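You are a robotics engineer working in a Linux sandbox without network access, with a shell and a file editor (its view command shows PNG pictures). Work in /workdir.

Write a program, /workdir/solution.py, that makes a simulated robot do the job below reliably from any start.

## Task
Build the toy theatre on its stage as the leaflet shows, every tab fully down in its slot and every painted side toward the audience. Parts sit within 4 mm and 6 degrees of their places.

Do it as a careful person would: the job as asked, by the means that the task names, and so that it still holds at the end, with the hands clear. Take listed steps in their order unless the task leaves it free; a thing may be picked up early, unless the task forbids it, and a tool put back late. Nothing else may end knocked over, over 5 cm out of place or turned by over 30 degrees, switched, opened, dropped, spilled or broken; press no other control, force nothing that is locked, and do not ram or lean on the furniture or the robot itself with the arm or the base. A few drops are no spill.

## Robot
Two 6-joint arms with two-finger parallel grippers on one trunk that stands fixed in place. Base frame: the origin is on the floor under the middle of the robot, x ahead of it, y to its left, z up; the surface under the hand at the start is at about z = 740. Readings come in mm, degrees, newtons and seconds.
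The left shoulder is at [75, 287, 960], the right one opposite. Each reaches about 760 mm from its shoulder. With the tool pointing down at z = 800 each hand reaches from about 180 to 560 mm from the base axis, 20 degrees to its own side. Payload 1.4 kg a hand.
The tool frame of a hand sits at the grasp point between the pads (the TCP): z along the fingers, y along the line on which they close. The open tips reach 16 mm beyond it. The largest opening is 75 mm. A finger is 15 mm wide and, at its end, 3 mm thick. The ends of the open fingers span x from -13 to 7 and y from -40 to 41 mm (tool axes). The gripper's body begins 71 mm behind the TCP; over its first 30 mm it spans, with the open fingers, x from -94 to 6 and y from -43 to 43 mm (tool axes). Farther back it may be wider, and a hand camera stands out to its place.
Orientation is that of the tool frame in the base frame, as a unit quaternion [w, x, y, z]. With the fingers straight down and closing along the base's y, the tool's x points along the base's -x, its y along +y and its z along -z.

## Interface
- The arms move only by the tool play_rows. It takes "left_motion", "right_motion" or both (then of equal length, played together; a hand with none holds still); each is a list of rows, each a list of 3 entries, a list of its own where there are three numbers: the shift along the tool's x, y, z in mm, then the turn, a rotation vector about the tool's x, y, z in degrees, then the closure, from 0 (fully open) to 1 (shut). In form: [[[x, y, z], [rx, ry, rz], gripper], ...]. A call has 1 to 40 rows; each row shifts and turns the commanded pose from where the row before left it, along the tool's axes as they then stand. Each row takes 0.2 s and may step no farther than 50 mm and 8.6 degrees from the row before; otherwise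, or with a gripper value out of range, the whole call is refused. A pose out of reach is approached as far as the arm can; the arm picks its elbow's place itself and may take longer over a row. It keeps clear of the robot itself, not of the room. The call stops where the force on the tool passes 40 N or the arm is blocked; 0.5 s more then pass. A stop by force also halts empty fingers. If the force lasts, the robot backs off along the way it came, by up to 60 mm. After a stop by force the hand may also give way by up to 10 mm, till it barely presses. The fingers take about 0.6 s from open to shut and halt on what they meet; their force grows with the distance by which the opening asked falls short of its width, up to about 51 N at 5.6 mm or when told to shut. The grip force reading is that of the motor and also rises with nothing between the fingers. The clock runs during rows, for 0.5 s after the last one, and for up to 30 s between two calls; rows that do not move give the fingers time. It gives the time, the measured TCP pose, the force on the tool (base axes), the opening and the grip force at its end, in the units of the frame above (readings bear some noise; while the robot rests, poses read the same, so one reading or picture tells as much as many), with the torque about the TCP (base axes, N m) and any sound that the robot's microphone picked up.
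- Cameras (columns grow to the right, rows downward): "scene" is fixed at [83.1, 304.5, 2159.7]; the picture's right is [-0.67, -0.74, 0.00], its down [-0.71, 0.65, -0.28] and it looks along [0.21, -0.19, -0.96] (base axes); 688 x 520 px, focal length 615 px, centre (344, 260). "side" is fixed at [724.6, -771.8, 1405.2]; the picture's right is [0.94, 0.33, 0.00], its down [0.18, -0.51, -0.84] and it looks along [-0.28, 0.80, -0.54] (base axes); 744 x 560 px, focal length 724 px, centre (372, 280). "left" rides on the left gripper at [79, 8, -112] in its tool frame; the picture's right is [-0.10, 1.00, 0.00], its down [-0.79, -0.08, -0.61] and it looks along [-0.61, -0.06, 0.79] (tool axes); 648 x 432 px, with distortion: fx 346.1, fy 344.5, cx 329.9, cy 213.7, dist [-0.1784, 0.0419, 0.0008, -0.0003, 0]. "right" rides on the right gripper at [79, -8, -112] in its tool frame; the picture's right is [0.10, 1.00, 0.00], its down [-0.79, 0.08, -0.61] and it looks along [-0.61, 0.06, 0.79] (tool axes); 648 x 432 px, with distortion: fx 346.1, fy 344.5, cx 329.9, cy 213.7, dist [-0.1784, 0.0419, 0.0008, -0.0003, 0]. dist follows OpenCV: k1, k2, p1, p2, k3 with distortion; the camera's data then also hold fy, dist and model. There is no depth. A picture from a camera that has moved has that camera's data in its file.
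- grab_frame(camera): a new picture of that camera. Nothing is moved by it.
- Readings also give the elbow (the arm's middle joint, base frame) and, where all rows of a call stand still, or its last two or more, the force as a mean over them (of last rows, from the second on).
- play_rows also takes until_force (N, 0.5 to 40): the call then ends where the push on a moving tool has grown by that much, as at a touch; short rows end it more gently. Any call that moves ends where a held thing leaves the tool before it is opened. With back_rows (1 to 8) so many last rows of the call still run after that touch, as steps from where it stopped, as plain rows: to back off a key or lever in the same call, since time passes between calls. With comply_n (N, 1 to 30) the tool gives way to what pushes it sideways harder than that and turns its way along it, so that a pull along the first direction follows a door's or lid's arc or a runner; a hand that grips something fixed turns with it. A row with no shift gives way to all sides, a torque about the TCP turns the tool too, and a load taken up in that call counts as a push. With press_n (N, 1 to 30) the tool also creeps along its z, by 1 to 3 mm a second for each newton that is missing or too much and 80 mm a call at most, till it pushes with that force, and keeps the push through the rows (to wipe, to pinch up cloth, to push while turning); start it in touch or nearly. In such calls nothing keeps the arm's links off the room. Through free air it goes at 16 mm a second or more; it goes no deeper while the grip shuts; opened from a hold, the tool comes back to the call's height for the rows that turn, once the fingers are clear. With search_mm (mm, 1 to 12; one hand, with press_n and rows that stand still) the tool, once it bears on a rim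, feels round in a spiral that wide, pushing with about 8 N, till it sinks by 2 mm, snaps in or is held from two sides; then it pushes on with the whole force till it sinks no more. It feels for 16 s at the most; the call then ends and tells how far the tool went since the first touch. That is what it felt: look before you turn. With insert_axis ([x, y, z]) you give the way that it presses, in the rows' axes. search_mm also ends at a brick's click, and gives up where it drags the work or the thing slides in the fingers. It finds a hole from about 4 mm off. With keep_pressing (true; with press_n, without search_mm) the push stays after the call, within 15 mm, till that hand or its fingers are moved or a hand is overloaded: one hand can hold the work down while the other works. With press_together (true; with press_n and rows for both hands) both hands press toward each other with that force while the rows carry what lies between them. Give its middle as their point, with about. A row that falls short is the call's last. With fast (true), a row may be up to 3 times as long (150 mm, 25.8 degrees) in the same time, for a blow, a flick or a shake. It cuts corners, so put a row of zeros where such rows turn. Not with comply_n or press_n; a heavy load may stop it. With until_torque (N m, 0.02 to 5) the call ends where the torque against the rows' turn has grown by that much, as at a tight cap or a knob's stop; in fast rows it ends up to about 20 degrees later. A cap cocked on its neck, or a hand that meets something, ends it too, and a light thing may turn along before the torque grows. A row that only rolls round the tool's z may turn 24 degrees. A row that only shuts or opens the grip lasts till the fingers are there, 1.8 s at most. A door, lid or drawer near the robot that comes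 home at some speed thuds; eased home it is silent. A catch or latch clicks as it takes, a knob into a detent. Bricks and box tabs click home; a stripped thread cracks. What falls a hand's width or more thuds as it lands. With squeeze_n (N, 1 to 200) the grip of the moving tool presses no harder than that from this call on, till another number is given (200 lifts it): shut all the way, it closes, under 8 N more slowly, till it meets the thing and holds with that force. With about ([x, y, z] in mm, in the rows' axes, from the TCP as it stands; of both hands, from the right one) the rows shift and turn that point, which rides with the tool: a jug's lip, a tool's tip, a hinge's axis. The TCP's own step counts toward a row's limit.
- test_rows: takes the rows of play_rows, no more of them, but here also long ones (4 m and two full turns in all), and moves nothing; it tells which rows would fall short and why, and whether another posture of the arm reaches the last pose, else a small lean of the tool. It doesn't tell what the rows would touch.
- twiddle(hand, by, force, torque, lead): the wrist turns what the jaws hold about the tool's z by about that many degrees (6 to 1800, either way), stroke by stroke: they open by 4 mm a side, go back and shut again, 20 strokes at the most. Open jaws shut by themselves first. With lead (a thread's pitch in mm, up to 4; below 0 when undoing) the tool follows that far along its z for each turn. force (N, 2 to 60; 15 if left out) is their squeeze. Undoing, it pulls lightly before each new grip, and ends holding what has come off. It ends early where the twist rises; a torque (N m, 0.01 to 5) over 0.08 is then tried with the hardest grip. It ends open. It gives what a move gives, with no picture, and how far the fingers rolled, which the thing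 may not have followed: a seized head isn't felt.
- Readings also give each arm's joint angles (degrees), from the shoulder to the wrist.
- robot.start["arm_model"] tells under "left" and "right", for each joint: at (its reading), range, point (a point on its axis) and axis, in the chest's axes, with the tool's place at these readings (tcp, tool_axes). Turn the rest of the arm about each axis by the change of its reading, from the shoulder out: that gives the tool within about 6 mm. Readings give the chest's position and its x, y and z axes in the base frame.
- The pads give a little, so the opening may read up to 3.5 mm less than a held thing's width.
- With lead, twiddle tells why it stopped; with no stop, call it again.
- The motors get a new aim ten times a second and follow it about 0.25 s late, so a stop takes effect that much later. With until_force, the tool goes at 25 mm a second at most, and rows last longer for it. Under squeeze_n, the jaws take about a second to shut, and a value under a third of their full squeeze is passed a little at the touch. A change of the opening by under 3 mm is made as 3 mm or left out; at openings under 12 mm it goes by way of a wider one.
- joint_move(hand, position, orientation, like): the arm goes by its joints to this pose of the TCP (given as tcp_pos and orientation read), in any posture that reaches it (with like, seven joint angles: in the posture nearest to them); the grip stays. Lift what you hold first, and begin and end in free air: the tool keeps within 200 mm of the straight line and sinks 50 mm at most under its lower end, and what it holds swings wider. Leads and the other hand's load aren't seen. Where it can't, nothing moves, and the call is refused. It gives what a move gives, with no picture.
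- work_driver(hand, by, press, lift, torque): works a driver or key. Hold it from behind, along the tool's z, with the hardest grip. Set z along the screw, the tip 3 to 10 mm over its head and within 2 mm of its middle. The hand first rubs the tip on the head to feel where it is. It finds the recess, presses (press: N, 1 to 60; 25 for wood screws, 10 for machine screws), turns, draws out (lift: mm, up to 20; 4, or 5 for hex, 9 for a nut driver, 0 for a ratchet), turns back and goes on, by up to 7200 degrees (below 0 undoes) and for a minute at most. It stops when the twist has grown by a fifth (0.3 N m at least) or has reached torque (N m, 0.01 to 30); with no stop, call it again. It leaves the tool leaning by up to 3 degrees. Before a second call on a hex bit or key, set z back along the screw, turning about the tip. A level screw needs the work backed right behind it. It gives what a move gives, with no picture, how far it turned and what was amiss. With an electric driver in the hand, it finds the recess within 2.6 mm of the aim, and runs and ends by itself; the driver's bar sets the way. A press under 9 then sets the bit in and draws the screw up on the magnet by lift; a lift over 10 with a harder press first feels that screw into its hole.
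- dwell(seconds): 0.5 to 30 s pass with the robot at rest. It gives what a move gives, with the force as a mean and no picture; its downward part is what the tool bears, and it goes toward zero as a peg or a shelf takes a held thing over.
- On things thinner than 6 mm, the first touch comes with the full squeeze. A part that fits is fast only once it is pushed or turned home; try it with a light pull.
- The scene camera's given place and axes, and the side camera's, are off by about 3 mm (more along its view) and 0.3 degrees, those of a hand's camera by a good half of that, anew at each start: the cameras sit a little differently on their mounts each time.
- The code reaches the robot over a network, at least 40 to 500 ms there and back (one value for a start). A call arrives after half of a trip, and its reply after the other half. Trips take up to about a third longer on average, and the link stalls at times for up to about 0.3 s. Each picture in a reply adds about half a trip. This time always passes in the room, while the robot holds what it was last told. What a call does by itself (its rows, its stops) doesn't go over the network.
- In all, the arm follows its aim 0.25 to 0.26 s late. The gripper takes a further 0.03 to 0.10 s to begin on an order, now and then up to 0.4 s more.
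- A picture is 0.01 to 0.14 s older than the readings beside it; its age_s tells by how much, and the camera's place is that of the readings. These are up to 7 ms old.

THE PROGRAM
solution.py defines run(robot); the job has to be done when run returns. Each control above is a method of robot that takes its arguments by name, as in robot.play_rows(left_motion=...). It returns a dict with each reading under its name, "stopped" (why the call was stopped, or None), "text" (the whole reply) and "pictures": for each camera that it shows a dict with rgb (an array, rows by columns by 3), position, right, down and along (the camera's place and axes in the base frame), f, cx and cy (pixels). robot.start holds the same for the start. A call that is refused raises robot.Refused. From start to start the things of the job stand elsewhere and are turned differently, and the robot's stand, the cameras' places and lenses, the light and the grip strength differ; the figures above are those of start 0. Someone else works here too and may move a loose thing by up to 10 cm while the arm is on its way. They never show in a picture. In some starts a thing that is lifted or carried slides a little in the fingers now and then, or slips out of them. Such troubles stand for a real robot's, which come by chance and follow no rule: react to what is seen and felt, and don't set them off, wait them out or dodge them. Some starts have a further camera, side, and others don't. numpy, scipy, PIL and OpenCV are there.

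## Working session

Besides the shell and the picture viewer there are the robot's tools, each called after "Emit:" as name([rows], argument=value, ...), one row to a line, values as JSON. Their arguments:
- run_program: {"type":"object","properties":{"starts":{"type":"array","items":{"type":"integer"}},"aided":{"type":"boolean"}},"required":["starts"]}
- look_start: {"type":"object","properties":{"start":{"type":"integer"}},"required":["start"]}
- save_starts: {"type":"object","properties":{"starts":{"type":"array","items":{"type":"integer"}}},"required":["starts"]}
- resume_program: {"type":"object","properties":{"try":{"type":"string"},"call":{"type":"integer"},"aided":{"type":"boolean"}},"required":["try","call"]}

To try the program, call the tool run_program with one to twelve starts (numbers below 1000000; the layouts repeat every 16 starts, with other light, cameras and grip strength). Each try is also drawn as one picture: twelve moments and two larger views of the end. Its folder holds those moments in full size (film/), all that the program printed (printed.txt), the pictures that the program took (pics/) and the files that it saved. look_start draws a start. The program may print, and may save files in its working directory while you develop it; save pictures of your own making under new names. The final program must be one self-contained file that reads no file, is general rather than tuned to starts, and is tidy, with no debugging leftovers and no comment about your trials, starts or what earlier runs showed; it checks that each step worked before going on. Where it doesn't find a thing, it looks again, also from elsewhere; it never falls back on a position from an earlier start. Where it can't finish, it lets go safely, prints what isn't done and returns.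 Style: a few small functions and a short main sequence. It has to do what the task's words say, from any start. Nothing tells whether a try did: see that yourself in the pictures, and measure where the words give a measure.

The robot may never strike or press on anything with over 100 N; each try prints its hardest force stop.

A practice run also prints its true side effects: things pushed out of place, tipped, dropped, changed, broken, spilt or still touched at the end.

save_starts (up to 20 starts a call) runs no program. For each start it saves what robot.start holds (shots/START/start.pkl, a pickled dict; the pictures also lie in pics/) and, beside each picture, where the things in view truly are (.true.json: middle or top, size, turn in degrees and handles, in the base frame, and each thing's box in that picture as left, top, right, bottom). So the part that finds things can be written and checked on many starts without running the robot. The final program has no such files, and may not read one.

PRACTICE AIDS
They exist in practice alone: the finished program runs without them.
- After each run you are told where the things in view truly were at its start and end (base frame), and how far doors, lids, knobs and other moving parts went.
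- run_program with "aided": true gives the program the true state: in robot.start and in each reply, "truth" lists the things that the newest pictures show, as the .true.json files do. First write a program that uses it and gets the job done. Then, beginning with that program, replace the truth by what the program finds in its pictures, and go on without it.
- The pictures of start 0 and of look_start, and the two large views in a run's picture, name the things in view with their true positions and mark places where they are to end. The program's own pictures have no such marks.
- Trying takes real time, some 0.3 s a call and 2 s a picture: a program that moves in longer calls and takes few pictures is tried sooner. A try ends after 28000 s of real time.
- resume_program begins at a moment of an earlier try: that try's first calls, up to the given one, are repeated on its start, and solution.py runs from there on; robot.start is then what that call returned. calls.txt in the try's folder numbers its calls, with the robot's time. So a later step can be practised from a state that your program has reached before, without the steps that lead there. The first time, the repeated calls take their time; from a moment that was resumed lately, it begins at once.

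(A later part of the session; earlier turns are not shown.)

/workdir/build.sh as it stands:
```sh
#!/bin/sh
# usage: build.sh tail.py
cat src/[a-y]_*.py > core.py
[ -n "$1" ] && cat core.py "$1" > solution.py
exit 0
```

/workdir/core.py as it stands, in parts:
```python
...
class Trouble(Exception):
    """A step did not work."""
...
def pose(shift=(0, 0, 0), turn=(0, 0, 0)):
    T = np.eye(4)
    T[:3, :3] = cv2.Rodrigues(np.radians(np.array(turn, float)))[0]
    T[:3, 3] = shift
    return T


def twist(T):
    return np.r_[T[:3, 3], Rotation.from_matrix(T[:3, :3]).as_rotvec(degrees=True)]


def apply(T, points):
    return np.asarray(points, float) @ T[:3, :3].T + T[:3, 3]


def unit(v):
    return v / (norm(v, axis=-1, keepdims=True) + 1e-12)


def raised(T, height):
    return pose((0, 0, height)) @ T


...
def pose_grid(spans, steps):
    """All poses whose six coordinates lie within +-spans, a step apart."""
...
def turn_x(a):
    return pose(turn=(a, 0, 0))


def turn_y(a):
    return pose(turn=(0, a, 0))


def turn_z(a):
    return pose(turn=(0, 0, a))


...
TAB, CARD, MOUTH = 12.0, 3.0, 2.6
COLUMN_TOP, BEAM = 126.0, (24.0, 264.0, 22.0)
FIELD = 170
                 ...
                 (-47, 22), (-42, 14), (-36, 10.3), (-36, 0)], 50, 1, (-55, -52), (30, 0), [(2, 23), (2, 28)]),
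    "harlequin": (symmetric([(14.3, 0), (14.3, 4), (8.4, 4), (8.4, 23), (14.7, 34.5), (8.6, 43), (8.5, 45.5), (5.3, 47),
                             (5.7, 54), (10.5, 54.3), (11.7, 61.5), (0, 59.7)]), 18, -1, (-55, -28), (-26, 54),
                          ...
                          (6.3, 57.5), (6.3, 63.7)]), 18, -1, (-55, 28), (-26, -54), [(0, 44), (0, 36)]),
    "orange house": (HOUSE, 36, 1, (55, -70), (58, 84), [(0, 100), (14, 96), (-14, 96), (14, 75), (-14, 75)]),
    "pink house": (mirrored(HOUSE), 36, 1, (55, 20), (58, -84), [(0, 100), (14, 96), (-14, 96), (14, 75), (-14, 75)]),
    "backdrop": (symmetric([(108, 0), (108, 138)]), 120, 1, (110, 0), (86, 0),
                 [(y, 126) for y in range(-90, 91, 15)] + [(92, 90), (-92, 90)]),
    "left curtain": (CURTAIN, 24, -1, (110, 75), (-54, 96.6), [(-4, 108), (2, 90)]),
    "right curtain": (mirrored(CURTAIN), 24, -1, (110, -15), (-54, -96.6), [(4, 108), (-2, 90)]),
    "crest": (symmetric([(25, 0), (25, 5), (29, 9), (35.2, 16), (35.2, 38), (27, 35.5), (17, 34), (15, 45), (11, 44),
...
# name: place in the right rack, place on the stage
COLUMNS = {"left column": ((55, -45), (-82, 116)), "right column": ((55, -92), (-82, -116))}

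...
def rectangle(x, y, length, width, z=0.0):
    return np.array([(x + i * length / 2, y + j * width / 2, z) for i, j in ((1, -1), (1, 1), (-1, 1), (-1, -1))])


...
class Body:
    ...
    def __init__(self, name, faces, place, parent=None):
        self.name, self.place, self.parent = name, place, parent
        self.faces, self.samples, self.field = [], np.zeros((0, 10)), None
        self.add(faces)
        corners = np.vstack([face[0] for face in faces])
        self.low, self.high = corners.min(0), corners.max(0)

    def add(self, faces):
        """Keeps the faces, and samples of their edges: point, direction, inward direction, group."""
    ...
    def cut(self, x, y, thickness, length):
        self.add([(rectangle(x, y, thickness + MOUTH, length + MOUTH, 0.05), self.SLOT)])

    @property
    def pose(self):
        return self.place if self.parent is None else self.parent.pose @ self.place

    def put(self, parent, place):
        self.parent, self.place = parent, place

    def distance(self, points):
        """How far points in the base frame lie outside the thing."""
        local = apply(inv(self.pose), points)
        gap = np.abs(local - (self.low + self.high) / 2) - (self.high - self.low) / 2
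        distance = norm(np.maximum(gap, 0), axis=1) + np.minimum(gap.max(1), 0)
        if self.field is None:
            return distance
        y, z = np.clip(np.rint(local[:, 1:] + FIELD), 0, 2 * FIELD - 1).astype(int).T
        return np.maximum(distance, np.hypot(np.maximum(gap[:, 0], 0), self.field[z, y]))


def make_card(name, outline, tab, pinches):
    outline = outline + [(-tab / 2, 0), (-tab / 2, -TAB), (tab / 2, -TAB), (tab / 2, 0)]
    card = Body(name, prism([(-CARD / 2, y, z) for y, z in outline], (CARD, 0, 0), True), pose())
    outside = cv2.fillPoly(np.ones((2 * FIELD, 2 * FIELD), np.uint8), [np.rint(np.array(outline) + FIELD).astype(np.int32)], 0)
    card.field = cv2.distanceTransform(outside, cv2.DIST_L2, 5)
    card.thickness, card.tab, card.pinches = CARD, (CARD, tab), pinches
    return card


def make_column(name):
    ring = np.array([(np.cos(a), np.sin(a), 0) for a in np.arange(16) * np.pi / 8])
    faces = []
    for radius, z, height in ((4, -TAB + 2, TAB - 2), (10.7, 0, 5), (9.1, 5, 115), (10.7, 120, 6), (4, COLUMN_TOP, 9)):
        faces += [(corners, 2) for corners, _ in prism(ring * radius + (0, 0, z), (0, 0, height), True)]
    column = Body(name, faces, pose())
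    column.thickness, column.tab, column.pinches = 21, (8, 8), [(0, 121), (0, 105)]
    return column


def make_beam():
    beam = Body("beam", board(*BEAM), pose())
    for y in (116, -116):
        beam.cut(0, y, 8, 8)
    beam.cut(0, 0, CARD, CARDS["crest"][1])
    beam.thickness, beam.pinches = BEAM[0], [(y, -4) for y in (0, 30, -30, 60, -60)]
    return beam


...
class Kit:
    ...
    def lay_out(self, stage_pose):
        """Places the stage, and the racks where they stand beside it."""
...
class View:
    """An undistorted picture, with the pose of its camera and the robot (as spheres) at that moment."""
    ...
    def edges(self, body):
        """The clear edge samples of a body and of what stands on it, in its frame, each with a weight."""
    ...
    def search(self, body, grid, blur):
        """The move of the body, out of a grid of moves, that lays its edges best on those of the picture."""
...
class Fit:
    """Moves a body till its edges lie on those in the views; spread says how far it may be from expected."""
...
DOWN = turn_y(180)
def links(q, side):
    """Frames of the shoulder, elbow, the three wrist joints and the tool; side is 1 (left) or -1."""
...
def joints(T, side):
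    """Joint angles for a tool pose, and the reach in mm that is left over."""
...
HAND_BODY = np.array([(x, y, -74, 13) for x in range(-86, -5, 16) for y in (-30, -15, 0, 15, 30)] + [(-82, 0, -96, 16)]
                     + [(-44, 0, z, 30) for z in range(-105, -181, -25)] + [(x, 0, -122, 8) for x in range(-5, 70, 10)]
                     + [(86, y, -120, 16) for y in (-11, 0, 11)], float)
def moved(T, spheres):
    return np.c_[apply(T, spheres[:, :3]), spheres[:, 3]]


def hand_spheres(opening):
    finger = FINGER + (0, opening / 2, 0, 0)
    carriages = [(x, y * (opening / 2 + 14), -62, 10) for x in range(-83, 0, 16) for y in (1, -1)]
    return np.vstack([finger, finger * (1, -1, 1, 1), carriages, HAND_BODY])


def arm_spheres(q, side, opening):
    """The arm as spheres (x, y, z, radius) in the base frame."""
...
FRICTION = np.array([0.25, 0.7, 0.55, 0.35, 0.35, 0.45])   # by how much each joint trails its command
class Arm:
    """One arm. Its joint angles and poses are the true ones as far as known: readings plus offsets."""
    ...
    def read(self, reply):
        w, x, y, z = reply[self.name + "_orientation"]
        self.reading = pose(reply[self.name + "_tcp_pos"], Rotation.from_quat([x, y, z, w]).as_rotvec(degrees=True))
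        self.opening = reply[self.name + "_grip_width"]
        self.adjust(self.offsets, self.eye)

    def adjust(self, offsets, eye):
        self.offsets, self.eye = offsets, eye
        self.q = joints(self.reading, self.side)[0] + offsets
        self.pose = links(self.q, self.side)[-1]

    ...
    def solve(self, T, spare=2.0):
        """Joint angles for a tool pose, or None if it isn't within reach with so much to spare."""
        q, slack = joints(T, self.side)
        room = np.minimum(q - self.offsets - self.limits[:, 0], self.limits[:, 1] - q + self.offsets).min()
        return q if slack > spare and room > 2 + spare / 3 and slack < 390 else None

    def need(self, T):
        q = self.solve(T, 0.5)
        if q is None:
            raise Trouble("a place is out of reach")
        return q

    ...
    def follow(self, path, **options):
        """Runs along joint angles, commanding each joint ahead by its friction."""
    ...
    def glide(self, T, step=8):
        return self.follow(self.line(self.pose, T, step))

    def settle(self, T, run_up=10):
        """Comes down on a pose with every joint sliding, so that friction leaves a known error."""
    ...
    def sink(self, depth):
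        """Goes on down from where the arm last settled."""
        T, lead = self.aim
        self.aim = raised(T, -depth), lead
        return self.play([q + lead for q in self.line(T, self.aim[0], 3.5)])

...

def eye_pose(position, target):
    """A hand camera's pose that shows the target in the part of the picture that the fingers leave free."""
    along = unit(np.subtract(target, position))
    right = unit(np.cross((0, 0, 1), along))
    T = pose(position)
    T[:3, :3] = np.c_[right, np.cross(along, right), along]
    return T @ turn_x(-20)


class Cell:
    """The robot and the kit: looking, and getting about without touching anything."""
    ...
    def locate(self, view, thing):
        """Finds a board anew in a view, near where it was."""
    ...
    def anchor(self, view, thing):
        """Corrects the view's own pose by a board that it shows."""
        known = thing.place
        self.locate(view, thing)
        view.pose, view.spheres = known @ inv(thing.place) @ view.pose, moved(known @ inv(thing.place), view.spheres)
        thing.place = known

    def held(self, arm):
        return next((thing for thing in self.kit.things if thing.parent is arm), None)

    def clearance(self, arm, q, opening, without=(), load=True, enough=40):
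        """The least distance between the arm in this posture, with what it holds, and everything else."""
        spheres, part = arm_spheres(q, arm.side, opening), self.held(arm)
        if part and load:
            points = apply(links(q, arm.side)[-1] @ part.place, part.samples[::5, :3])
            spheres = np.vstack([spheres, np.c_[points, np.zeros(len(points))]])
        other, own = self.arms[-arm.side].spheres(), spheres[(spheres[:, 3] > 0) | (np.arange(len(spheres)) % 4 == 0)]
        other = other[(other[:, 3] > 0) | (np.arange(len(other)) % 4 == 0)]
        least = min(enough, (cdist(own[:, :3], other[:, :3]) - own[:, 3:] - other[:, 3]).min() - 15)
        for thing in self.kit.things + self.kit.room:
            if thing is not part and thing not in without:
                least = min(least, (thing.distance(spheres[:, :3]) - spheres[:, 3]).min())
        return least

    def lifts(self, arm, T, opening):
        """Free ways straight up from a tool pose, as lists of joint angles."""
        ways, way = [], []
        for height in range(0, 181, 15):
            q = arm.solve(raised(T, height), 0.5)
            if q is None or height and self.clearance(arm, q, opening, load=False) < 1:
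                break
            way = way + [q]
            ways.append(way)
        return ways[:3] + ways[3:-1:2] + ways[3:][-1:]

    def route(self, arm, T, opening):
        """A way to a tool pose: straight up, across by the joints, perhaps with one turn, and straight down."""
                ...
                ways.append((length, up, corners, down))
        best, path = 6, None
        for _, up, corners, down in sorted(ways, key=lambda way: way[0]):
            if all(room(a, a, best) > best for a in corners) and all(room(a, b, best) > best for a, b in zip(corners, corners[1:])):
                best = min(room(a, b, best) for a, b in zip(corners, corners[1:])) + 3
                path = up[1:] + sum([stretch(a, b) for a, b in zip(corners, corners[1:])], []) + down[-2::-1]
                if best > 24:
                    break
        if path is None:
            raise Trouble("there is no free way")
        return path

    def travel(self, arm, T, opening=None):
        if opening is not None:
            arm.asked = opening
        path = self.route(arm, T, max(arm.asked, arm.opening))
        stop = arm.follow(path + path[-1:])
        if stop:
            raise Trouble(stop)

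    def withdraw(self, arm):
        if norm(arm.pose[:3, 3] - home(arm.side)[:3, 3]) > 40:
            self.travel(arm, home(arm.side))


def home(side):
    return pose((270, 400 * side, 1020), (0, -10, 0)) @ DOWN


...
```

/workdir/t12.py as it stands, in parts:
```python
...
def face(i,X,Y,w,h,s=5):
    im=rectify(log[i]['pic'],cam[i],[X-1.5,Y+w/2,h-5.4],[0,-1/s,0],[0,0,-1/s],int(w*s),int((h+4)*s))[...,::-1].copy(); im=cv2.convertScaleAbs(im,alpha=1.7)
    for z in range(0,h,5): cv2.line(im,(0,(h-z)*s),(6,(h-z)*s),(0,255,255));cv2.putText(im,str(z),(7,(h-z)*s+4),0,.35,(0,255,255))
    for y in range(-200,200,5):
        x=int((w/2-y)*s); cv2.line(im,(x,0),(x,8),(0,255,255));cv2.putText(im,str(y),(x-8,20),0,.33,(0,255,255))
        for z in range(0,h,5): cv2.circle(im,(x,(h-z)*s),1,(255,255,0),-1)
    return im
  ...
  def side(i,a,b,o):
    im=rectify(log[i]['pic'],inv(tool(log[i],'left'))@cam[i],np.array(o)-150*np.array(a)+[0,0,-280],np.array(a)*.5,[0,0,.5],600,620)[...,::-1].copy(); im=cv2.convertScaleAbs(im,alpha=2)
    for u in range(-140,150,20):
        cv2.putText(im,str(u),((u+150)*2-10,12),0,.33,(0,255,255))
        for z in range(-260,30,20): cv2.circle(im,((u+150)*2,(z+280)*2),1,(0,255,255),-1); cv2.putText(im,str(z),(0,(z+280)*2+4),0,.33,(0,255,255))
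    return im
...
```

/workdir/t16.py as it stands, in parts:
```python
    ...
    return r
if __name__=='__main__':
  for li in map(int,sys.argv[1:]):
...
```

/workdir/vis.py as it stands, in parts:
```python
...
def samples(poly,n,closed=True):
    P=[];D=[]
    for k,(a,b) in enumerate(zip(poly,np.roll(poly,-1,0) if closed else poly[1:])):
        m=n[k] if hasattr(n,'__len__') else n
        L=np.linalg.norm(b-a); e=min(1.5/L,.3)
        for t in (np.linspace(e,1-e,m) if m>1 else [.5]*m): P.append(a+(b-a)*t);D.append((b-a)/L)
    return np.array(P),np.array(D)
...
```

```bash
cd /workdir && python3 - <<'E'
import re
p='src/b_world.py'; s=open(p).read()
s=s.replace('''    def distance(self, points):
        """How far points in the base frame lie outside the thing."""
        local = apply(inv(self.pose), points)
''','''    def distance(self, spheres):
        """How far the nearest of these spheres (x, y, z, radius in the base frame) is from the thing."""
        local = apply(inv(self.pose), spheres[:, :3])
''').replace('''        if self.field is None:
            return distance
        y, z = np.clip(np.rint(local[:, 1:] + FIELD), 0, 2 * FIELD - 1).astype(int).T
        return np.maximum(distance, np.hypot(np.maximum(gap[:, 0], 0), self.field[z, y]))
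''','''        if self.field is not None:
            y, z = np.clip(np.rint(local[:, 1:] + FIELD), 0, 2 * FIELD - 1).astype(int).T
            distance = np.maximum(distance, np.hypot(np.maximum(gap[:, 0], 0), self.field[z, y]))
        return (distance - spheres[:, 3]).min()
''')
s=s.replace('''        self.faces, self.samples, self.field = [], np.zeros((0, 10)), None
''','''        self.faces, self.samples, self.slots, self.field = [], np.zeros((0, 10)), [], None
''').replace('''        self.add([(rectangle(x, y, thickness + MOUTH, length + MOUTH, 0.05), self.SLOT)])
''','''        self.add([(rectangle(x, y, thickness + MOUTH, length + MOUTH, 0.05), self.SLOT)])
        self.slots.append((pose((x, y, 0)), thickness, length))
''')
s=s.replace('''    card.thickness, card.tab, card.pinches = CARD, (CARD, tab), pinches
''','''    card.thickness, card.tab, card.pinches, card.facings = CARD, (CARD, tab), pinches, (0, 180)
''').replace('''    column.thickness, column.tab, column.pinches = 21, (8, 8), [(0, 121), (0, 105)]
''','''    column.thickness, column.tab, column.pinches, column.facings = 21, (8, 8), [(0, 105)], range(0, 360, 30)
''').replace('''    beam.thickness, beam.pinches = BEAM[0], [(y, -4) for y in (0, 30, -30, 60, -60)]
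''','''    beam.thickness, beam.pinches, beam.facings = BEAM[0], [(y, -4) for y in (0, 30, -30, 60, -60)], (0, 180)
    beam.place = pose((0, 0, -500))
''')
open(p,'w').write(s)

p='src/f_cell.py'; s=open(p).read()
a=s.index('    def clearance('); b=s.index('    def lifts(')
s=s[:a]+'''    def bulk(self, arm, q, opening, load=True):
        """The arm in this posture, with what it holds, as spheres."""
        spheres, part = arm_spheres(q, arm.side, opening), self.held(arm)
        if part and load:
            points = apply(links(q, arm.side)[-1] @ part.place, part.samples[::len(part.samples) // 80 + 1, :3])
            spheres = np.vstack([spheres, np.c_[points, np.zeros(len(points))]])
        return spheres

    def gap(self, spheres, without):
        return min(thing.distance(spheres) for thing in self.kit.things + self.kit.room if thing is not without)

    def apart(self, arm, spheres):
        """How far these spheres of one arm are from the other arm."""
        other = self.arms[-arm.side]
        own, other = [each[(each[:, 3] > 0) | (np.arange(len(each)) % 4 == 0)]
                      for each in (spheres, self.bulk(other, other.q, other.opening))]
        return (cdist(own[:, :3], other[:, :3]) - own[:, 3:] - other[:, 3]).min()

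    def clearance(self, arm, q, opening, load=True):
        spheres = self.bulk(arm, q, opening, load)
        return min(40, self.gap(spheres, self.held(arm)), self.apart(arm, spheres) - 15)

'''+s[b:]
s=s.replace('''        if path is None:
            raise Trouble("there is no free way")
        return path

    def travel(self, arm, T, opening=None):
        if opening is not None:
            arm.asked = opening
        path = self.route(arm, T, max(arm.asked, arm.opening))
        stop = arm.follow(path + path[-1:])
''','''        return path

    def travel(self, arm, T, opening=None):
        """Takes an arm to a tool pose; an idle other arm makes room where it has to."""
        other = self.arms[-arm.side]
        arm.asked = arm.asked if opening is None else opening
        width = max(arm.asked, arm.opening)
        if not self.held(other) and self.apart(arm, self.bulk(arm, arm.need(T), width)) < 60:
            self.withdraw(other)
        path = self.route(arm, T, width)
        if path is None and not self.held(other) and self.withdraw(other):
            path = self.route(arm, T, width)
        self.go(arm, path)

    def go(self, arm, path):
        stop = arm.follow(path + path[-1:]) if path else "there is no free way"
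''').replace('''        if norm(arm.pose[:3, 3] - home(arm.side)[:3, 3]) > 40:
            self.travel(arm, home(arm.side))
''','''        """Takes an arm home; tells whether it had to move."""
        away = norm(arm.pose[:3, 3] - home(arm.side)[:3, 3]) > 40
        if away:
            self.go(arm, self.route(arm, home(arm.side), arm.opening))
        return away
''')
open(p,'w').write(s)
E
cat > src/h_plan.py <<'E'
# ---------------------------------------------------------------- choosing grips and viewpoints

class Stance:
    """Whether a hand fits at a part in some place, how well (cost), and how wide it may open there."""

    def __init__(self, cell, arm, part, T):
        self.cost = np.inf
        postures = [arm.solve(raised(T, height), spare) for height, spare in ((0, 8), (20, 5), (40, 1))]
        if any(q is None for q in postures):
            return
        for extra in (26, 18, 12, 7):
            self.opening = part.thickness + extra
            gap = min(cell.gap(arm_spheres(q, arm.side, self.opening), part) for q in postures)
            if gap > 1.5 + extra / 10:
                self.cost = 40 / extra + 8 / min(gap, 8) + 100 / joints(raised(T, 20), arm.side)[1]
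                return


def grips(part):
    """Tool poses in the part's frame that take it by its faces, each with a cost."""
    found = []
    for (y, z), facing, tilt in itertools.product(part.pinches, part.facings, range(-80, 81, 10)):
        G = pose((0, y, z), (0, 0, facing)) @ turn_x(tilt) @ turn_z(90) @ DOWN @ pose((1, 0, -5))
        if part.distance(moved(part.pose @ G, HAND_BODY)) > 8:
            found.append((G, (tilt / 35) ** 2 + abs(y) / 25))
    return found


def best_grip(cell, part, places):
    """The cheapest (cost, arm, grip, stances) with which one hand has the part in all these places, or None."""
    best = None
    for (G, cost), arm in itertools.product(sorted(grips(part), key=lambda grip: grip[1]), cell.arms.values()):
        if all(arm.solve(place @ G, 8) is not None for place in places) and (best is None or cost < best[0] - 6):
            stances = [Stance(cell, arm, part, place @ G) for place in places]
            cost += sum(stance.cost for stance in stances) + (places[-1] @ G)[1, 0] * -arm.side
            if cost < (best[0] if best else np.inf):
                best = cost, arm, G, stances
    return best


def free_slots(kit, part):
    for holder in (kit.stage, *kit.racks.values()):
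        for slot, thickness, length in holder.slots:
            taken = any(thing.parent is holder and norm(thing.place[:2, 3] - slot[:2, 3]) < 10 for thing in kit.things)
            if thickness == part.tab[0] and length >= part.tab[1] and not taken:
                yield holder, slot


def next_place(cell, part):
    """The part's goal, or a free slot on the way to it from which the other hand or another grip can go on."""
    goal = part.goal[0].pose @ part.goal[1]
    direct = best_grip(cell, part, [part.pose, goal])
    options = [(direct[0], part.goal, direct)] if direct else []
    if not direct or direct[0] > 32:
        for holder, slot in free_slots(cell.kit, part):
            first = best_grip(cell, part, [part.pose, holder.pose @ slot])
            second = first and best_grip(cell, part, [holder.pose @ slot, goal])
            if second:
                options.append((first[0] + second[0], (holder, slot), first))
    if not options:
        raise Trouble("no grip reaches both its place and its goal")
    return min(options, key=lambda option: option[0])[1:]


def viewpoints(arm, target):
    """Tool poses from which an arm's camera looks at a point from the front and from the arm's own side."""
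    for distance, azimuth, elevation in itertools.product((210, 270, 340), (-10, 10, 30, 50, 65), (20, 35, 50)):
        way = apply(turn_z(-azimuth * arm.side) @ turn_y(elevation), (-distance, 0, 0))
        for roll in (0, 35 * arm.side, -35 * arm.side):
            T = eye_pose(target + way, target, roll) @ inv(arm.eye)
            if arm.solve(T, 10) is not None:
                yield T
                break


def take_post(cell, watcher, part, base):
    """Takes the idle hand to where its camera sees the held part and the board under it, if it doesn't yet."""
    def worth(T):
        view.pose = T @ watcher.eye
        view.spheres = np.vstack([arm_spheres(watcher.need(T), watcher.side, watcher.opening), part.parent.spheres()])
        own, ground = view.edges(part), view.edges(base)
        low = own[own[:, 2] < part.low[2] + 45]
        upright = np.abs(low[:, 5]) > 0.5
        way = apply(inv(part.pose), view.pose[:3, 3])
        seen = min(upright.sum() / 12, (~upright).sum() / 4, ground[:, 10].sum() / 120, 1)
        return seen * min(1, 270 / norm(way)) * min(1, 1.4 * abs(unit(way)[0]))

    view = View(cell.robot.start["pictures"][watcher.name], pose(), cell.kit.things, None)
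    if watcher.solve(watcher.pose, 0.5) is not None and worth(watcher.pose) > 0.8:
        return
    posts = [T for T in viewpoints(watcher, apply(part.pose, (0, 0, 10)))
             if cell.clearance(watcher, watcher.need(T), watcher.opening) > 30]
    ranked = sorted(posts, key=lambda T: np.abs(watcher.need(T) - watcher.q).sum() / 3000 - worth(T))
    paths = (cell.route(watcher, T, watcher.opening) for T in ranked[:6])
    cell.go(watcher, next(filter(None, paths), None))


E
cat > src/i_work.py <<'E'
# ---------------------------------------------------------------- taking and setting parts

IN_HAND = (1.5, 5, 5, 3, 1, 1.5)
IN_SLOT = (1.5, 2, 2, 1.5, 3, 1.5)


def find_part(views, part, spread):
    """Fits a part to the views; where it isn't near its believed place, searches the plane of its face."""
    before = part.place
    for span in (0, 15):
        part.place = before
        if span:
            part.place = before @ views[-1].search(part, pose_grid((0, span, span, span, 0, 0), (1, 1.5, 1.5, 2, 1, 1)), 1.2)
        fit = Fit(views, part, part.place, spread)
        if fit.count > 12 and fit.share > 0.55:
            return fit
    part.place = before
    raise Trouble("it is not seen where it should be")


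def pick(cell, arm, part, G, opening):
    def tool(height):
        return raised(part.pose, height) @ G

    heights = [h for h in range(20, 141, 10) if arm.solve(tool(h), 3) is not None]
    hover = next((h for h in heights if part.distance(moved(tool(h), hand_spheres(0))) > 10), heights[-1])
    cell.travel(arm, tool(hover), opening)
    cell.locate(cell.view(arm), part.parent)
    arm.glide(tool(12))
    arm.settle(tool(0))
    arm.grip(0)
    _, y, z, roll, _, _ = twist(G @ inv(arm.pose) @ part.pose)
    part.put(arm, inv(G) @ pose((0, y, z), (roll, 0, 0)))
    arm.glide(raised(arm.pose, TAB + 12), 4)


def watch(cell, arm, part, holder):
    """Measures a held part and the board under it with the cameras of both hands."""
    own, other = cell.view(arm), cell.view(cell.arms[-arm.side])
    cell.locate(own, holder)
    cell.anchor(other, holder)
    find_part([own, other], part, IN_HAND)


def tab_error(part, holder, slot):
    """How far the ends of the part's tab lie beside its slot, and how high the part is above its seat."""
    ends = np.array([(0, part.tab[1] / 2, -TAB), (0, -part.tab[1] / 2, -TAB)])
    off = apply(inv(holder.pose @ slot) @ part.pose, ends) - ends
    return np.abs(off[:, :2]).max(), off[:, 2].mean()


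def insert(cell, arm, part, holder, slot):
    def tool(height):
        return raised(holder.pose @ slot, height) @ inv(part.place)

    cell.travel(arm, tool(TAB + 22))
    take_post(cell, cell.arms[-arm.side], part, holder)
    arm.settle(tool(TAB + 12))
    watch(cell, arm, part, holder)
    for attempt in range(8):
        allowed = 0.6 + 0.1 * attempt
        for _ in range(4):
            arm.settle(tool(TAB + 3))
            if tab_error(part, holder, slot)[0] < allowed - 0.1:
                break
        watch(cell, arm, part, holder)
        miss, height = tab_error(part, holder, slot)
        if miss < allowed:
            arm.sink(height - TAB + 6)
            watch(cell, arm, part, holder)
            height = tab_error(part, holder, slot)[1]
            if height < TAB - 3:
                return arm.sink(height + 0.5)
            arm.glide(raised(arm.pose, 12), 4)
    raise Trouble("its tab does not go into the slot")


def release(cell, arm, part, holder, slot, opening):
    arm.grip(opening)
    part.put(holder, slot)
    heights = [h for h in range(20, 141, 10) if arm.solve(raised(arm.pose, h), 1) is not None]
    clear = next((h for h in heights if part.distance(moved(raised(arm.pose, h), hand_spheres(0))) > 15), heights[-1])
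    arm.glide(raised(arm.pose, clear), 6)
    own, other = cell.view(arm), cell.view(cell.arms[-arm.side])
    cell.locate(own, holder)
    cell.anchor(other, holder)
    find_part([own, other], part, IN_SLOT)
    return twist(inv(slot) @ part.place)


def set_part(cell, part):
    for _ in range(3):
        (holder, slot), (_, arm, G, (taking, leaving)) = next_place(cell, part)
        pick(cell, arm, part, G, taking.opening)
        insert(cell, arm, part, holder, slot)
        release(cell, arm, part, holder, slot, leaving.opening)
        if slot is part.goal[1]:
            return


E
python3 - <<'E'
p='/workdir/src/f_cell.py'; s=open(p).read()
s=s.replace("def eye_pose(position, target):","def eye_pose(position, target, roll):").replace("return T @ turn_x(-20)","return T @ turn_z(roll) @ turn_x(-20)")
open(p,'w').write(s)
E
./build.sh; cat > fake.py <<'E'
"""offline stand-in for the robot: perfect arms, no pictures"""
from dbg import *
import core
LAY=[(485,40),(388,21),(490,-4),(392,112),(388,46),(446,-85),(429,57),(480,154),(484,132),(439,-2),(523,52),(439,112),(529,111),(431,18),(386,22),(377,71)]
ORDER=["bridge","gondola","wave","harlequin","lady","clown","doctor","orange house","pink house","backdrop","left curtain","right curtain","left column","right column"]
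class R: pass
def make(li,xy=None):
    r=R(); r.start=pickle.load(open(f'shots/{li}/start.pkl','rb')); cell=Cell(r)
    cell.kit.lay_out(pose((*(xy or LAY[li]),771)))
    for a in cell.arms.values(): a.reading=home(a.side); a.adjust(a.offsets,a.eye); a.command=a.reading; a.opening=a.asked=20
    return cell
def play(self,commands,**o):
    self.rows=getattr(self,'rows',0)+len(commands); self.reading=links(commands[-1],self.side)[-1]; self.opening=self.asked; self.adjust(self.offsets,self.eye)
Arm.play=play; core.FRICTION[:]=0
def grip(self,o): self.asked=self.opening=o
Arm.grip=grip
Cell.view=lambda s,a=None:None; Cell.locate=lambda *a:None; Cell.anchor=lambda *a:None; core.find_part=lambda *a:None
def gname(G):
    z=G[:3,2]; return 'pinch(%.0f,%.0f) z=(%.2f,%.2f,%.2f) cam(%.1f,%.1f)'%(*apply(G,(-1,0,5))[1:],*z,*G[:2,0])
if __name__=='__main__':
  import sys
  for li in map(int,sys.argv[1:]):
    cell=make(li); print('layout',li,LAY[li])
    o=core.next_place
    def np_(cell,part):
        t=time.time(); r=o(cell,part); (h,s),(c,arm,G,st)=r
        print('  %-14s'%part.name,arm.name,'->',h.name,s[:2,3],'cost %.1f'%c,gname(G),'open',[x.opening for x in st],'%.1fs'%(time.time()-t),end=' '); return r
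    core.next_place=np_
    for n in ORDER:
        t=time.time(); r0=[getattr(a,'rows',0) for a in cell.arms.values()]
        try: set_part(cell,cell.kit.parts[n])
        except Trouble as e:
            print('  ',n,'TROUBLE',e,end=''); p=cell.kit.parts[n]; p.put(*p.goal)
            for a in cell.arms.values(): a.reading=home(a.side); a.adjust(a.offsets,a.eye)
        print('| %.1fs rows'%(time.time()-t),[getattr(a,'rows',0)-x for a,x in zip(cell.arms.values(),r0)])
    core.next_place=o
E
python3 fake.py 13 1
```

```text
layout 13 (431, 18)
  bridge         left -> stage [58.  0.] cost 7.6 pinch(0,50) z=(-0.00,-0.50,-0.87) cam(0.0,0.9) open [29.0, 29.0] 0.1s | 1.6s rows [134, 51]
  gondola        left -> stage [30.  0.] cost 9.1 pinch(2,28) z=(-0.00,-0.50,-0.87) cam(0.0,0.9) open [29.0, 15.0] 0.4s | 2.5s rows [146, 103]
  wave           left -> stage [2. 0.] cost 8.6 pinch(16,16) z=(-0.00,-0.00,-1.00) cam(0.0,1.0) open [29.0, 29.0] 0.5s | 2.3s rows [177, 100]
  harlequin      right -> stage [-26.  54.] cost 6.7 pinch(0,36) z=(0.00,0.50,-0.87) cam(-0.0,-0.9) open [29.0, 29.0] 0.1s | 1.8s rows [113, 159]
  lady           right -> stage [-26.  18.] cost 6.4 pinch(0,36) z=(0.00,0.34,-0.94) cam(-0.0,-0.9) open [29.0, 29.0] 0.1s | 1.6s rows [48, 171]
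  clown          right -> stage [-26. -18.] cost 6.2 pinch(0,36) z=(0.00,0.17,-0.98) cam(-0.0,-1.0) open [29.0, 29.0] 0.1s | 1.0s rows [88, 133]
  doctor         right -> stage [-26. -54.] cost 5.8 pinch(0,44) z=(0.00,0.17,-0.98) cam(-0.0,-1.0) open [29.0, 29.0] 0.0s | 1.0s rows [20, 140]
  orange house   left -> stage [58. 84.] cost 7.6 pinch(0,100) z=(-0.00,-0.50,-0.87) cam(0.0,0.9) open [29.0, 29.0] 0.7s | 2.6s rows [131, 142]
  pink house     left -> rack [-55. -52.] cost 5.6 pinch(0,100) z=(-0.00,-0.00,-1.00) cam(0.0,1.0) open [29.0, 29.0] 3.1s    pink house TROUBLE there is no free way| 3.8s rows [71, 86]
  backdrop       left -> stage [86.  0.] cost 14.1 pinch(0,126) z=(0.00,-0.34,-0.94) cam(-0.0,-0.9) open [29.0, 29.0] 0.3s | 1.1s rows [121, 39]
  left curtain   right -> stage [-54.   96.6] cost 8.6 pinch(2,90) z=(0.00,0.64,-0.77) cam(-0.0,-0.8) open [29.0, 29.0] 0.1s | 2.4s rows [119, 165]
  right curtain  right -> stage [-54.  -96.6] cost 7.2 pinch(-2,90) z=(0.00,0.17,-0.98) cam(-0.0,-1.0) open [29.0, 29.0] 0.1s | 0.8s rows [41, 122]
  left column    right -> stage [-82. 116.] cost 10.0 pinch(0,105) z=(0.77,-0.00,-0.64) cam(-0.6,0.0) open [39, 47] 0.5s    left column TROUBLE there is no free way| 6.1s rows [53, 168]
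  right column   right -> stage [ -82. -116.] cost 6.3 pinch(0,105) z=(0.30,0.17,-0.94) cam(-0.8,-0.5) open [47, 47] 0.5s | 2.9s rows [56, 121]
layout 1 (388, 21)
  bridge         left -> stage [58.  0.] cost 6.5 pinch(0,50) z=(-0.00,-0.34,-0.94) cam(0.0,0.9) open [29.0, 29.0] 0.1s | 1.6s rows [132, 44]
  gondola        left -> stage [30.  0.] cost 8.6 pinch(2,28) z=(-0.00,-0.50,-0.87) cam(0.0,0.9) open [29.0, 15.0] 0.4s | 2.3s rows [151, 93]
  wave           left -> stage [2. 0.] cost 7.1 pinch(0,16) z=(-0.00,-0.00,-1.00) cam(0.0,1.0) open [29.0, 29.0] 0.2s | 1.9s rows [174, 90]
  harlequin      right -> stage [-26.  54.] cost 6.2 pinch(0,44) z=(0.00,0.34,-0.94) cam(-0.0,-0.9) open [29.0, 29.0] 0.1s | 1.8s rows [119, 144]
  lady           right -> stage [-26.  18.] cost 6.0 pinch(0,36) z=(0.00,0.17,-0.98) cam(-0.0,-1.0) open [29.0, 29.0] 0.1s | 2.0s rows [8, 189]
  clown          right -> stage [-26. -18.] cost 5.7 pinch(0,44) z=(0.00,0.17,-0.98) cam(-0.0,-1.0) open [29.0, 29.0] 0.0s | 1.0s rows [15, 138]
  doctor         right -> stage [-26. -54.] cost 5.7 pinch(0,44) z=(0.00,0.00,-1.00) cam(-0.0,-1.0) open [29.0, 29.0] 0.0s | 0.8s rows [8, 136]
  orange house   left -> stage [58. 84.] cost 6.4 pinch(0,100) z=(-0.00,-0.34,-0.94) cam(0.0,0.9) open [29.0, 29.0] 0.1s | 2.7s rows [147, 108]
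  pink house     left -> stage [ 58. -84.] cost 8.7 pinch(14,96) z=(-0.00,-0.50,-0.87) cam(0.0,0.9) open [29.0, 29.0] 0.2s | 2.5s rows [144, 93]
  backdrop       left -> stage [86.  0.] cost 8.8 pinch(0,126) z=(-0.00,-0.64,-0.77) cam(0.0,0.8) open [29.0, 29.0] 0.3s | 1.3s rows [116, 8]
  left curtain   right -> stage [-54.   96.6] cost 7.4 pinch(2,90) z=(0.00,0.50,-0.87) cam(-0.0,-0.9) open [29.0, 29.0] 0.1s | 2.1s rows [108, 158]
  right curtain  right -> stage [-54.  -96.6] cost 6.2 pinch(-2,90) z=(0.00,0.00,-1.00) cam(-0.0,-1.0) open [29.0, 29.0] 0.0s | 0.8s rows [43, 113]
  left column    right -> stage [-82. 116.] cost 10.6 pinch(0,105) z=(0.50,-0.00,-0.87) cam(-0.9,0.0) open [39, 47] 0.6s    left column TROUBLE there is no free way| 5.0s rows [56, 146]
  right column   right -> stage [ -82. -116.] cost 6.0 pinch(0,105) z=(0.15,0.09,-0.98) cam(-0.9,-0.5) open [47, 47] 0.3s | 2.6s rows [52, 120]
```

```bash
cd /workdir && cat > t20.py <<'E'
from fake import *
import sys,traceback
cell=make(int(sys.argv[1])); n=sys.argv[2]
for m in ORDER[:ORDER.index(n)]: p=cell.kit.parts[m]; p.put(*p.goal)
o=Cell.route
def route(s,arm,T,op):
    r=o(s,arm,T,op)
    if r is None:
        print('fail',arm.name,arm.pose[:3,3],T[:3,3])
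        for TT in (arm.pose,T):
            print([ (len(w),round(s.clearance(arm,w[-1],op),1)) for w in s.lifts(arm,TT,op)])
    return r
Cell.route=route
try: set_part(cell,cell.kit.parts[n])
except Trouble: traceback.print_exc(limit=-4)
E
python3 t20.py 13 "pink house"; python3 t20.py 13 "left column"
```

```text
Traceback (most recent call last):
  File "/workdir/core.py", line 1002, in set_part
    insert(cell, arm, part, holder, slot)
    ~~~~~~^^^^^^^^^^^^^^^^^^^^^^^^^^^^^^^
  File "/workdir/core.py", line 964, in insert
    take_post(cell, cell.arms[-arm.side], part, holder)
    ~~~~~~~~~^^^^^^^^^^^^^^^^^^^^^^^^^^^^^^^^^^^^^^^^^^
  File "/workdir/core.py", line 905, in take_post
    cell.go(watcher, next(filter(None, paths), None))
    ~~~~~~~^^^^^^^^^^^^^^^^^^^^^^^^^^^^^^^^^^^^^^^^^^
  File "/workdir/core.py", line 727, in go
    raise Trouble(stop)
core.Trouble: there is no free way
Traceback (most recent call last):
  File "/workdir/core.py", line 1002, in set_part
    insert(cell, arm, part, holder, slot)
    ~~~~~~^^^^^^^^^^^^^^^^^^^^^^^^^^^^^^^
  File "/workdir/core.py", line 964, in insert
    take_post(cell, cell.arms[-arm.side], part, holder)
    ~~~~~~~~~^^^^^^^^^^^^^^^^^^^^^^^^^^^^^^^^^^^^^^^^^^
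  File "/workdir/core.py", line 905, in take_post
    cell.go(watcher, next(filter(None, paths), None))
    ~~~~~~~^^^^^^^^^^^^^^^^^^^^^^^^^^^^^^^^^^^^^^^^^^
  File "/workdir/core.py", line 727, in go
    raise Trouble(stop)
core.Trouble: there is no free way
```

```bash
cd /workdir && python3 - <<'E'
p='/workdir/src/h_plan.py'; s=open(p).read()
s=s.replace("itertools.product((210, 270, 340), (-10, 10, 30, 50, 65), (20, 35, 50))","itertools.product((210, 270, 340, 420), (-40, -15, 10, 30, 50, 65, 85), (15, 30, 45))")
s=s.replace("options.append((first[0] + second[0], (holder, slot), first))","options.append((first[0] + second[0] + (holder is not cell.kit.stage) * 8, (holder, slot), first))")
s=s.replace("direct[0] > 32","direct[0] > 16")
open(p,'w').write(s)
E
sed -i 's/"orange house","pink house"/"pink house","orange house"/' fake.py; ./build.sh; python3 fake.py 13 1 5 11 | cut -c1-210
```

```text
layout 13 (431, 18)
  bridge         left -> stage [58.  0.] cost 7.6 pinch(0,50) z=(-0.00,-0.50,-0.87) cam(0.0,0.9) open [29.0, 29.0] 0.1s | 2.1s rows [134, 54]
  gondola        left -> stage [30.  0.] cost 9.1 pinch(2,28) z=(-0.00,-0.50,-0.87) cam(0.0,0.9) open [29.0, 15.0] 0.4s | 2.9s rows [146, 103]
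  wave           left -> stage [2. 0.] cost 8.6 pinch(16,16) z=(-0.00,-0.00,-1.00) cam(0.0,1.0) open [29.0, 29.0] 0.5s | 2.6s rows [177, 99]
  harlequin      right -> stage [-26.  54.] cost 6.7 pinch(0,36) z=(0.00,0.50,-0.87) cam(-0.0,-0.9) open [29.0, 29.0] 0.1s | 2.5s rows [115, 164]
  lady           right -> stage [-26.  18.] cost 6.4 pinch(0,36) z=(0.00,0.34,-0.94) cam(-0.0,-0.9) open [29.0, 29.0] 0.1s | 2.2s rows [18, 171]
  clown          right -> stage [-26. -18.] cost 6.2 pinch(0,36) z=(0.00,0.17,-0.98) cam(-0.0,-1.0) open [29.0, 29.0] 0.0s | 1.5s rows [43, 133]
  doctor         right -> stage [-26. -54.] cost 5.8 pinch(0,44) z=(0.00,0.17,-0.98) cam(-0.0,-1.0) open [29.0, 29.0] 0.0s | 1.5s rows [8, 140]
  pink house     left -> stage [ 58. -84.] cost 10.0 pinch(14,75) z=(-0.00,-0.64,-0.77) cam(0.0,0.8) open [29.0, 29.0] 0.1s | 4.4s rows [273, 108]
  orange house   left -> stage [58. 84.] cost 7.6 pinch(0,100) z=(-0.00,-0.50,-0.87) cam(0.0,0.9) open [29.0, 29.0] 0.6s | 2.1s rows [112, 13]
  backdrop       left -> stage [86.  0.] cost 14.1 pinch(0,126) z=(0.00,-0.34,-0.94) cam(-0.0,-0.9) open [29.0, 29.0] 0.3s | 1.7s rows [103, 13]
  left curtain   right -> stage [-54.   96.6] cost 8.6 pinch(2,90) z=(0.00,0.64,-0.77) cam(-0.0,-0.8) open [29.0, 29.0] 0.1s | 3.0s rows [123, 172]
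  right curtain  right -> stage [-54.  -96.6] cost 7.2 pinch(-2,90) z=(0.00,0.17,-0.98) cam(-0.0,-1.0) open [29.0, 29.0] 0.1s | 1.3s rows [45, 122]
  left column    right -> stage [-82. 116.] cost 10.0 pinch(0,105) z=(0.77,-0.00,-0.64) cam(-0.6,0.0) open [39, 47] 0.5s | 5.9s rows [101, 198]
  right column   right -> stage [ -82. -116.] cost 6.3 pinch(0,105) z=(0.30,0.17,-0.94) cam(-0.8,-0.5) open [47, 47] 0.4s | 3.2s rows [64, 154]
layout 1 (388, 21)
  bridge         left -> stage [58.  0.] cost 6.5 pinch(0,50) z=(-0.00,-0.34,-0.94) cam(0.0,0.9) open [29.0, 29.0] 0.0s | 1.8s rows [132, 51]
  gondola        left -> stage [30.  0.] cost 8.6 pinch(2,28) z=(-0.00,-0.50,-0.87) cam(0.0,0.9) open [29.0, 15.0] 0.3s | 2.5s rows [151, 106]
  wave           left -> stage [2. 0.] cost 7.1 pinch(0,16) z=(-0.00,-0.00,-1.00) cam(0.0,1.0) open [29.0, 29.0] 0.2s | 2.1s rows [174, 110]
  harlequin      right -> stage [-26.  54.] cost 6.2 pinch(0,44) z=(0.00,0.34,-0.94) cam(-0.0,-0.9) open [29.0, 29.0] 0.0s | 2.1s rows [117, 163]
  lady           right -> stage [-26.  18.] cost 6.0 pinch(0,36) z=(0.00,0.17,-0.98) cam(-0.0,-1.0) open [29.0, 29.0] 0.0s | 2.2s rows [20, 189]
  clown          right -> stage [-26. -18.] cost 5.7 pinch(0,44) z=(0.00,0.17,-0.98) cam(-0.0,-1.0) open [29.0, 29.0] 0.0s | 1.3s rows [28, 138]
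  doctor         right -> stage [-26. -54.] cost 5.7 pinch(0,44) z=(0.00,0.00,-1.00) cam(-0.0,-1.0) open [29.0, 29.0] 0.0s | 1.2s rows [9, 136]
  pink house     left -> stage [ 58. -84.] cost 8.1 pinch(0,100) z=(-0.00,-0.64,-0.77) cam(0.0,0.8) open [29.0, 29.0] 0.1s | 4.1s rows [245, 103]
  orange house   left -> stage [58. 84.] cost 6.4 pinch(0,100) z=(-0.00,-0.34,-0.94) cam(0.0,0.9) open [29.0, 29.0] 0.1s | 1.6s rows [110, 72]
  backdrop       left -> stage [86.  0.] cost 8.8 pinch(0,126) z=(-0.00,-0.64,-0.77) cam(0.0,0.8) open [29.0, 29.0] 0.3s | 1.8s rows [100, 115]
  left curtain   right -> stage [-54.   96.6] cost 7.4 pinch(2,90) z=(0.00,0.50,-0.87) cam(-0.0,-0.9) open [29.0, 29.0] 0.1s | 2.5s rows [112, 165]
  right curtain  right -> stage [-54.  -96.6] cost 6.2 pinch(-2,90) z=(0.00,0.00,-1.00) cam(-0.0,-1.0) open [29.0, 29.0] 0.0s | 1.2s rows [47, 113]
  left column    right -> stage [-82. 116.] cost 10.6 pinch(0,105) z=(0.50,-0.00,-0.87) cam(-0.9,0.0) open [39, 47] 0.6s | 5.4s rows [125, 175]
  right column   right -> stage [ -82. -116.] cost 6.0 pinch(0,105) z=(0.15,0.09,-0.98) cam(-0.9,-0.5) open [47, 47] 0.3s | 2.9s rows [35, 160]
layout 5 (446, -85)
  bridge         left -> stage [58.  0.] cost 9.5 pinch(0,50) z=(-0.00,-0.77,-0.64) cam(0.0,0.6) open [29.0, 29.0] 0.2s | 3.2s rows [147, 38]
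  gondola        right -> stage [30.  0.] cost 10.1 pinch(2,28) z=(0.00,0.64,-0.77) cam(-0.0,-0.8) open [29.0, 15.0] 0.5s | 2.7s rows [149, 117]
  wave           left -> stage [2. 0.] cost 15.2 pinch(0,16) z=(-0.00,-0.77,-0.64) cam(0.0,0.6) open [15.0, 15.0] 1.8s | 5.7s rows [166, 95]
  harlequin      right -> stage [-26.  54.] cost 6.1 pinch(0,36) z=(0.00,0.17,-0.98) cam(-0.0,-1.0) open [29.0, 29.0] 0.1s | 2.0s rows [120, 152]
  lady           right -> stage [-26.  18.] cost 6.1 pinch(0,36) z=(0.00,0.00,-1.00) cam(-0.0,-1.0) open [29.0, 29.0] 0.0s | 1.5s rows [14, 167]
  clown          right -> stage [-26. -18.] cost 5.7 pinch(0,44) z=(0.00,0.00,-1.00) cam(-0.0,-1.0) open [29.0, 29.0] 0.0s | 1.2s rows [23, 134]
  doctor         right -> stage [-26. -54.] cost 5.5 pinch(0,44) z=(0.00,0.00,-1.00) cam(-0.0,-1.0) open [29.0, 29.0] 0.0s | 1.1s rows [12, 130]
  pink house     left -> stage [ 58. -84.] cost 12.5 pinch(14,75) z=(-0.00,-0.87,-0.50) cam(0.0,0.5) open [29.0, 29.0] 0.4s | 3.9s rows [240, 81]
  orange house   left -> stage [58. 84.] cost 11.2 pinch(14,96) z=(-0.00,-0.50,-0.87) cam(0.0,0.9) open [29.0, 29.0] 0.9s | 2.8s rows [122, 37]
  backdrop       left -> stage [86.  0.] cost 14.2 pinch(0,126) z=(-0.00,-0.87,-0.50) cam(0.0,0.5) open [29.0, 29.0] 0.4s | 2.3s rows [125, 51]
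  left curtain   right -> stage [-54.   96.6] cost 8.7 pinch(2,90) z=(0.00,0.34,-0.94) cam(-0.0,-0.9) open [29.0, 29.0] 0.1s | 2.7s rows [132, 207]
  right curtain  right -> stage [-54.  -96.6] cost 7.6 pinch(-2,90) z=(0.00,-0.17,-0.98) cam(-0.0,-1.0) open [29.0, 29.0] 0.1s | 1.0s rows [27, 124]
  left column    right -> stage [-82. 116.] cost 9.3 pinch(0,105) z=(0.77,-0.00,-0.64) cam(-0.6,0.0) open [39, 47] 0.7s | 6.3s rows [117, 179]
  right column   right -> stage [ -82. -116.] cost 6.7 pinch(0,105) z=(0.30,0.17,-0.94) cam(-0.8,-0.5) open [47, 47] 0.4s | 2.3s rows [44, 164]
layout 11 (439, 112)
  bridge         left -> stage [58.  0.] cost 7.3 pinch(0,50) z=(-0.00,-0.17,-0.98) cam(0.0,1.0) open [29.0, 29.0] 0.2s | 2.2s rows [132, 62]
  gondola        left -> stage [30.  0.] cost 8.9 pinch(2,28) z=(-0.00,-0.50,-0.87) cam(0.0,0.9) open [29.0, 15.0] 0.5s | 2.7s rows [140, 126]
  wave           left -> stage [2. 0.] cost 6.9 pinch(0,16) z=(-0.00,-0.00,-1.00) cam(0.0,1.0) open [29.0, 29.0] 0.2s | 2.4s rows [161, 119]
  harlequin      left -> stage [-26.  54.] cost 8.0 pinch(0,36) z=(-0.00,-0.64,-0.77) cam(0.0,0.8) open [29.0, 29.0] 0.1s | 2.7s rows [136, 114]
  lady           right -> stage [-26.  18.] cost 7.6 pinch(0,36) z=(0.00,0.64,-0.77) cam(-0.0,-0.8) open [29.0, 29.0] 0.1s | 2.3s rows [83, 171]
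  clown          left -> stage [-26. -18.] cost 6.7 pinch(0,36) z=(-0.00,-0.34,-0.94) cam(0.0,0.9) open [29.0, 29.0] 0.1s | 1.8s rows [164, 124]
  doctor         right -> stage [-26. -54.] cost 6.7 pinch(0,44) z=(0.00,0.50,-0.87) cam(-0.0,-0.9) open [29.0, 29.0] 0.1s | 2.0s rows [99, 135]
  pink house     left -> stage [ 58. -84.] cost 10.4 pinch(14,75) z=(-0.00,-0.34,-0.94) cam(0.0,0.9) open [29.0, 29.0] 0.1s | 3.5s rows [260, 117]
  orange house   left -> stage [58. 84.] cost 7.3 pinch(0,100) z=(-0.00,-0.17,-0.98) cam(0.0,1.0) open [29.0, 29.0] 0.5s | 1.5s rows [113, 13]
  backdrop       left -> stage [86.  0.] cost 18.9 pinch(92,90) z=(-0.00,-0.00,-1.00) cam(0.0,1.0) open [29.0, 15.0] 1.1s | 2.5s rows [90, 14]
  left curtain   right -> stage [-54.   96.6] cost 10.2 pinch(2,90) z=(0.00,0.77,-0.64) cam(-0.0,-0.6) open [29.0, 29.0] 0.2s    left curtain TROUBLE there is no free way| 0.4s rows [0, 88]
  right curtain  right -> stage [-54.  -96.6] cost 8.4 pinch(-2,90) z=(0.00,0.34,-0.94) cam(-0.0,-0.9) open [29.0, 29.0] 0.1s | 1.5s rows [55, 142]
  left column    left -> stage [-82. 116.] cost 10.2 pinch(0,105) z=(0.75,-0.43,-0.50) cam(-0.4,0.3) open [47, 47] 0.4s | 5.0s rows [210, 129]
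  right column   right -> stage [ -82. -116.] cost 6.6 pinch(0,105) z=(0.30,0.17,-0.94) cam(-0.8,-0.5) open [47, 47] 0.4s | 3.7s rows [45, 139]
```

```bash
cd /workdir && ls shots/13 shots/13/pics; python3 -c "
import json
d=json.load(open('shots/13/pics/000_scene.true.json'))
print(type(d)); print(json.dumps(d)[:1200])"; cat e10.py | head -40; ls runs/010_start13
```

```text
shots/13:
pics
start.pkl

shots/13/pics:
000_left.json
000_left.png
000_left.true.json
000_right.json
000_right.png
000_right.true.json
000_scene.json
000_scene.png
000_scene.true.json
000_side.json
000_side.png
000_side.true.json
<class 'dict'>
{"time_s": 0.0, "things": [{"name": "toy stage", "centre": [431.0, 18.0, 760.0], "size": [270.0, 200.0, 22.0], "yaw": -91.0, "tilt": 0, "foot_top_z": [749.0, 771.0], "box": [268, 244, 418, 359]}, {"name": "cream bridge", "centre": [411.0, 351.0, 795.0], "size": [100.0, 3.0, 82.0], "yaw": -91.0, "tilt": 0, "foot_top_z": [753.0, 836.0], "box": [486, 260, 542, 275]}, {"name": "black gondola", "centre": [354.0, 249.0, 781.0], "size": [101.0, 3.0, 54.0], "yaw": -91.0, "tilt": 0, "foot_top_z": [754.0, 808.0], "box": [432, 241, 484, 252]}, {"name": "teal wave strip", "centre": [300.0, 344.0, 771.0], "size": [114.0, 3.0, 34.0], "yaw": -91.0, "tilt": 0, "foot_top_z": [753.0, 788.0], "box": [470, 212, 530, 223]}, {"name": "red harlequin figure", "centre": [346.0, -291.0, 791.0], "size": [30.0, 3.0, 74.0], "yaw": -91.0, "tilt": 0, "foot_top_z": [754.0, 828.0], "box": [164, 263, 186, 275]}, {"name": "pink lady figure", "centre": [345.0, -347.0, 791.0], "size": [29.0, 3.0, 75.0], "yaw": -91.0, "tilt": 1, "foot_top_z": [753.0, 829.0], "box": [136, 266, 156, 278]}, {"name": "white clown figure", "centre": [348.0, -179.0, 794.0], "size": [29.0, 3.0, 81.0], "yaw": -91.0, "tilt":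 1, "foot_top_z": [7
def run(robot):
    L=Arm(robot,'left');Rr=Arm(robot,'right')
    Rr.go([280,-400,1000]); L.go([350,100,950])
    B=np.array([.3,.8,.65,.35,.5,.5]); rs=np.random.RandomState(0)
    for p0,R0 in (([450,50,850],rx(-20)@rz(-90)@DOWN),([330,110,840],rx(-5)@rz(-90)@DOWN),([500,0,880],rx(-45)@rz(-90)@DOWN)):
        p0=np.array(p0,float); L.go(p0+[0,0,30],R0)
        for n,amp in ((4,.5),(7,.5),(4,1.0)):
          for k in range(4):
            p=p0+rs.randn(3)*[1,1,0]; Q=lambda h:ik(p+[0,0,h],R0,1)[0]
            sg=np.sign(Q(0)-Q(5)+[1e-3,0,0,0,1e-3,1e-3])
            rows=[Q(15)-sg*(B+amp)]*3+[Q(15*(1-t))+sg*(B-amp*max(0,1-1.6*t)) for t in np.arange(1,n+1)/n]
            L.play(rows); a=(L.p-p,L.q-Q(0))
            L.play([Q(-4)+sg*B,Q(-8)+sg*B])
            print(n,amp,a[0],a[1],'then',L.p-p+[0,0,8]-a[0])
        print(sg,Q(0)-Q(10))
    L.go([400,18,850],DOWN); L.go([400,18,805],step=10); print(L.p,L.f)
    for rows,kw in (([[[0,0,0],[0,0,0],0]]*8,dict(press_n=15)),([[[4,0,0],[0,0,0],0]]*10,dict(press_n=15))):
        r=robot.play_rows(left_motion=rows,**kw); L.take(r); print(L.p,L.f,r['stopped'],r['text'][:300].replace('\n',' | '))
    r=robot.play_rows(left_motion=[[[0,0,-20],[0,0,0],0]]*4); L.take(r); print(L.p)
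calls.txt
film
film.png
pics
printed.txt
solution.py
```

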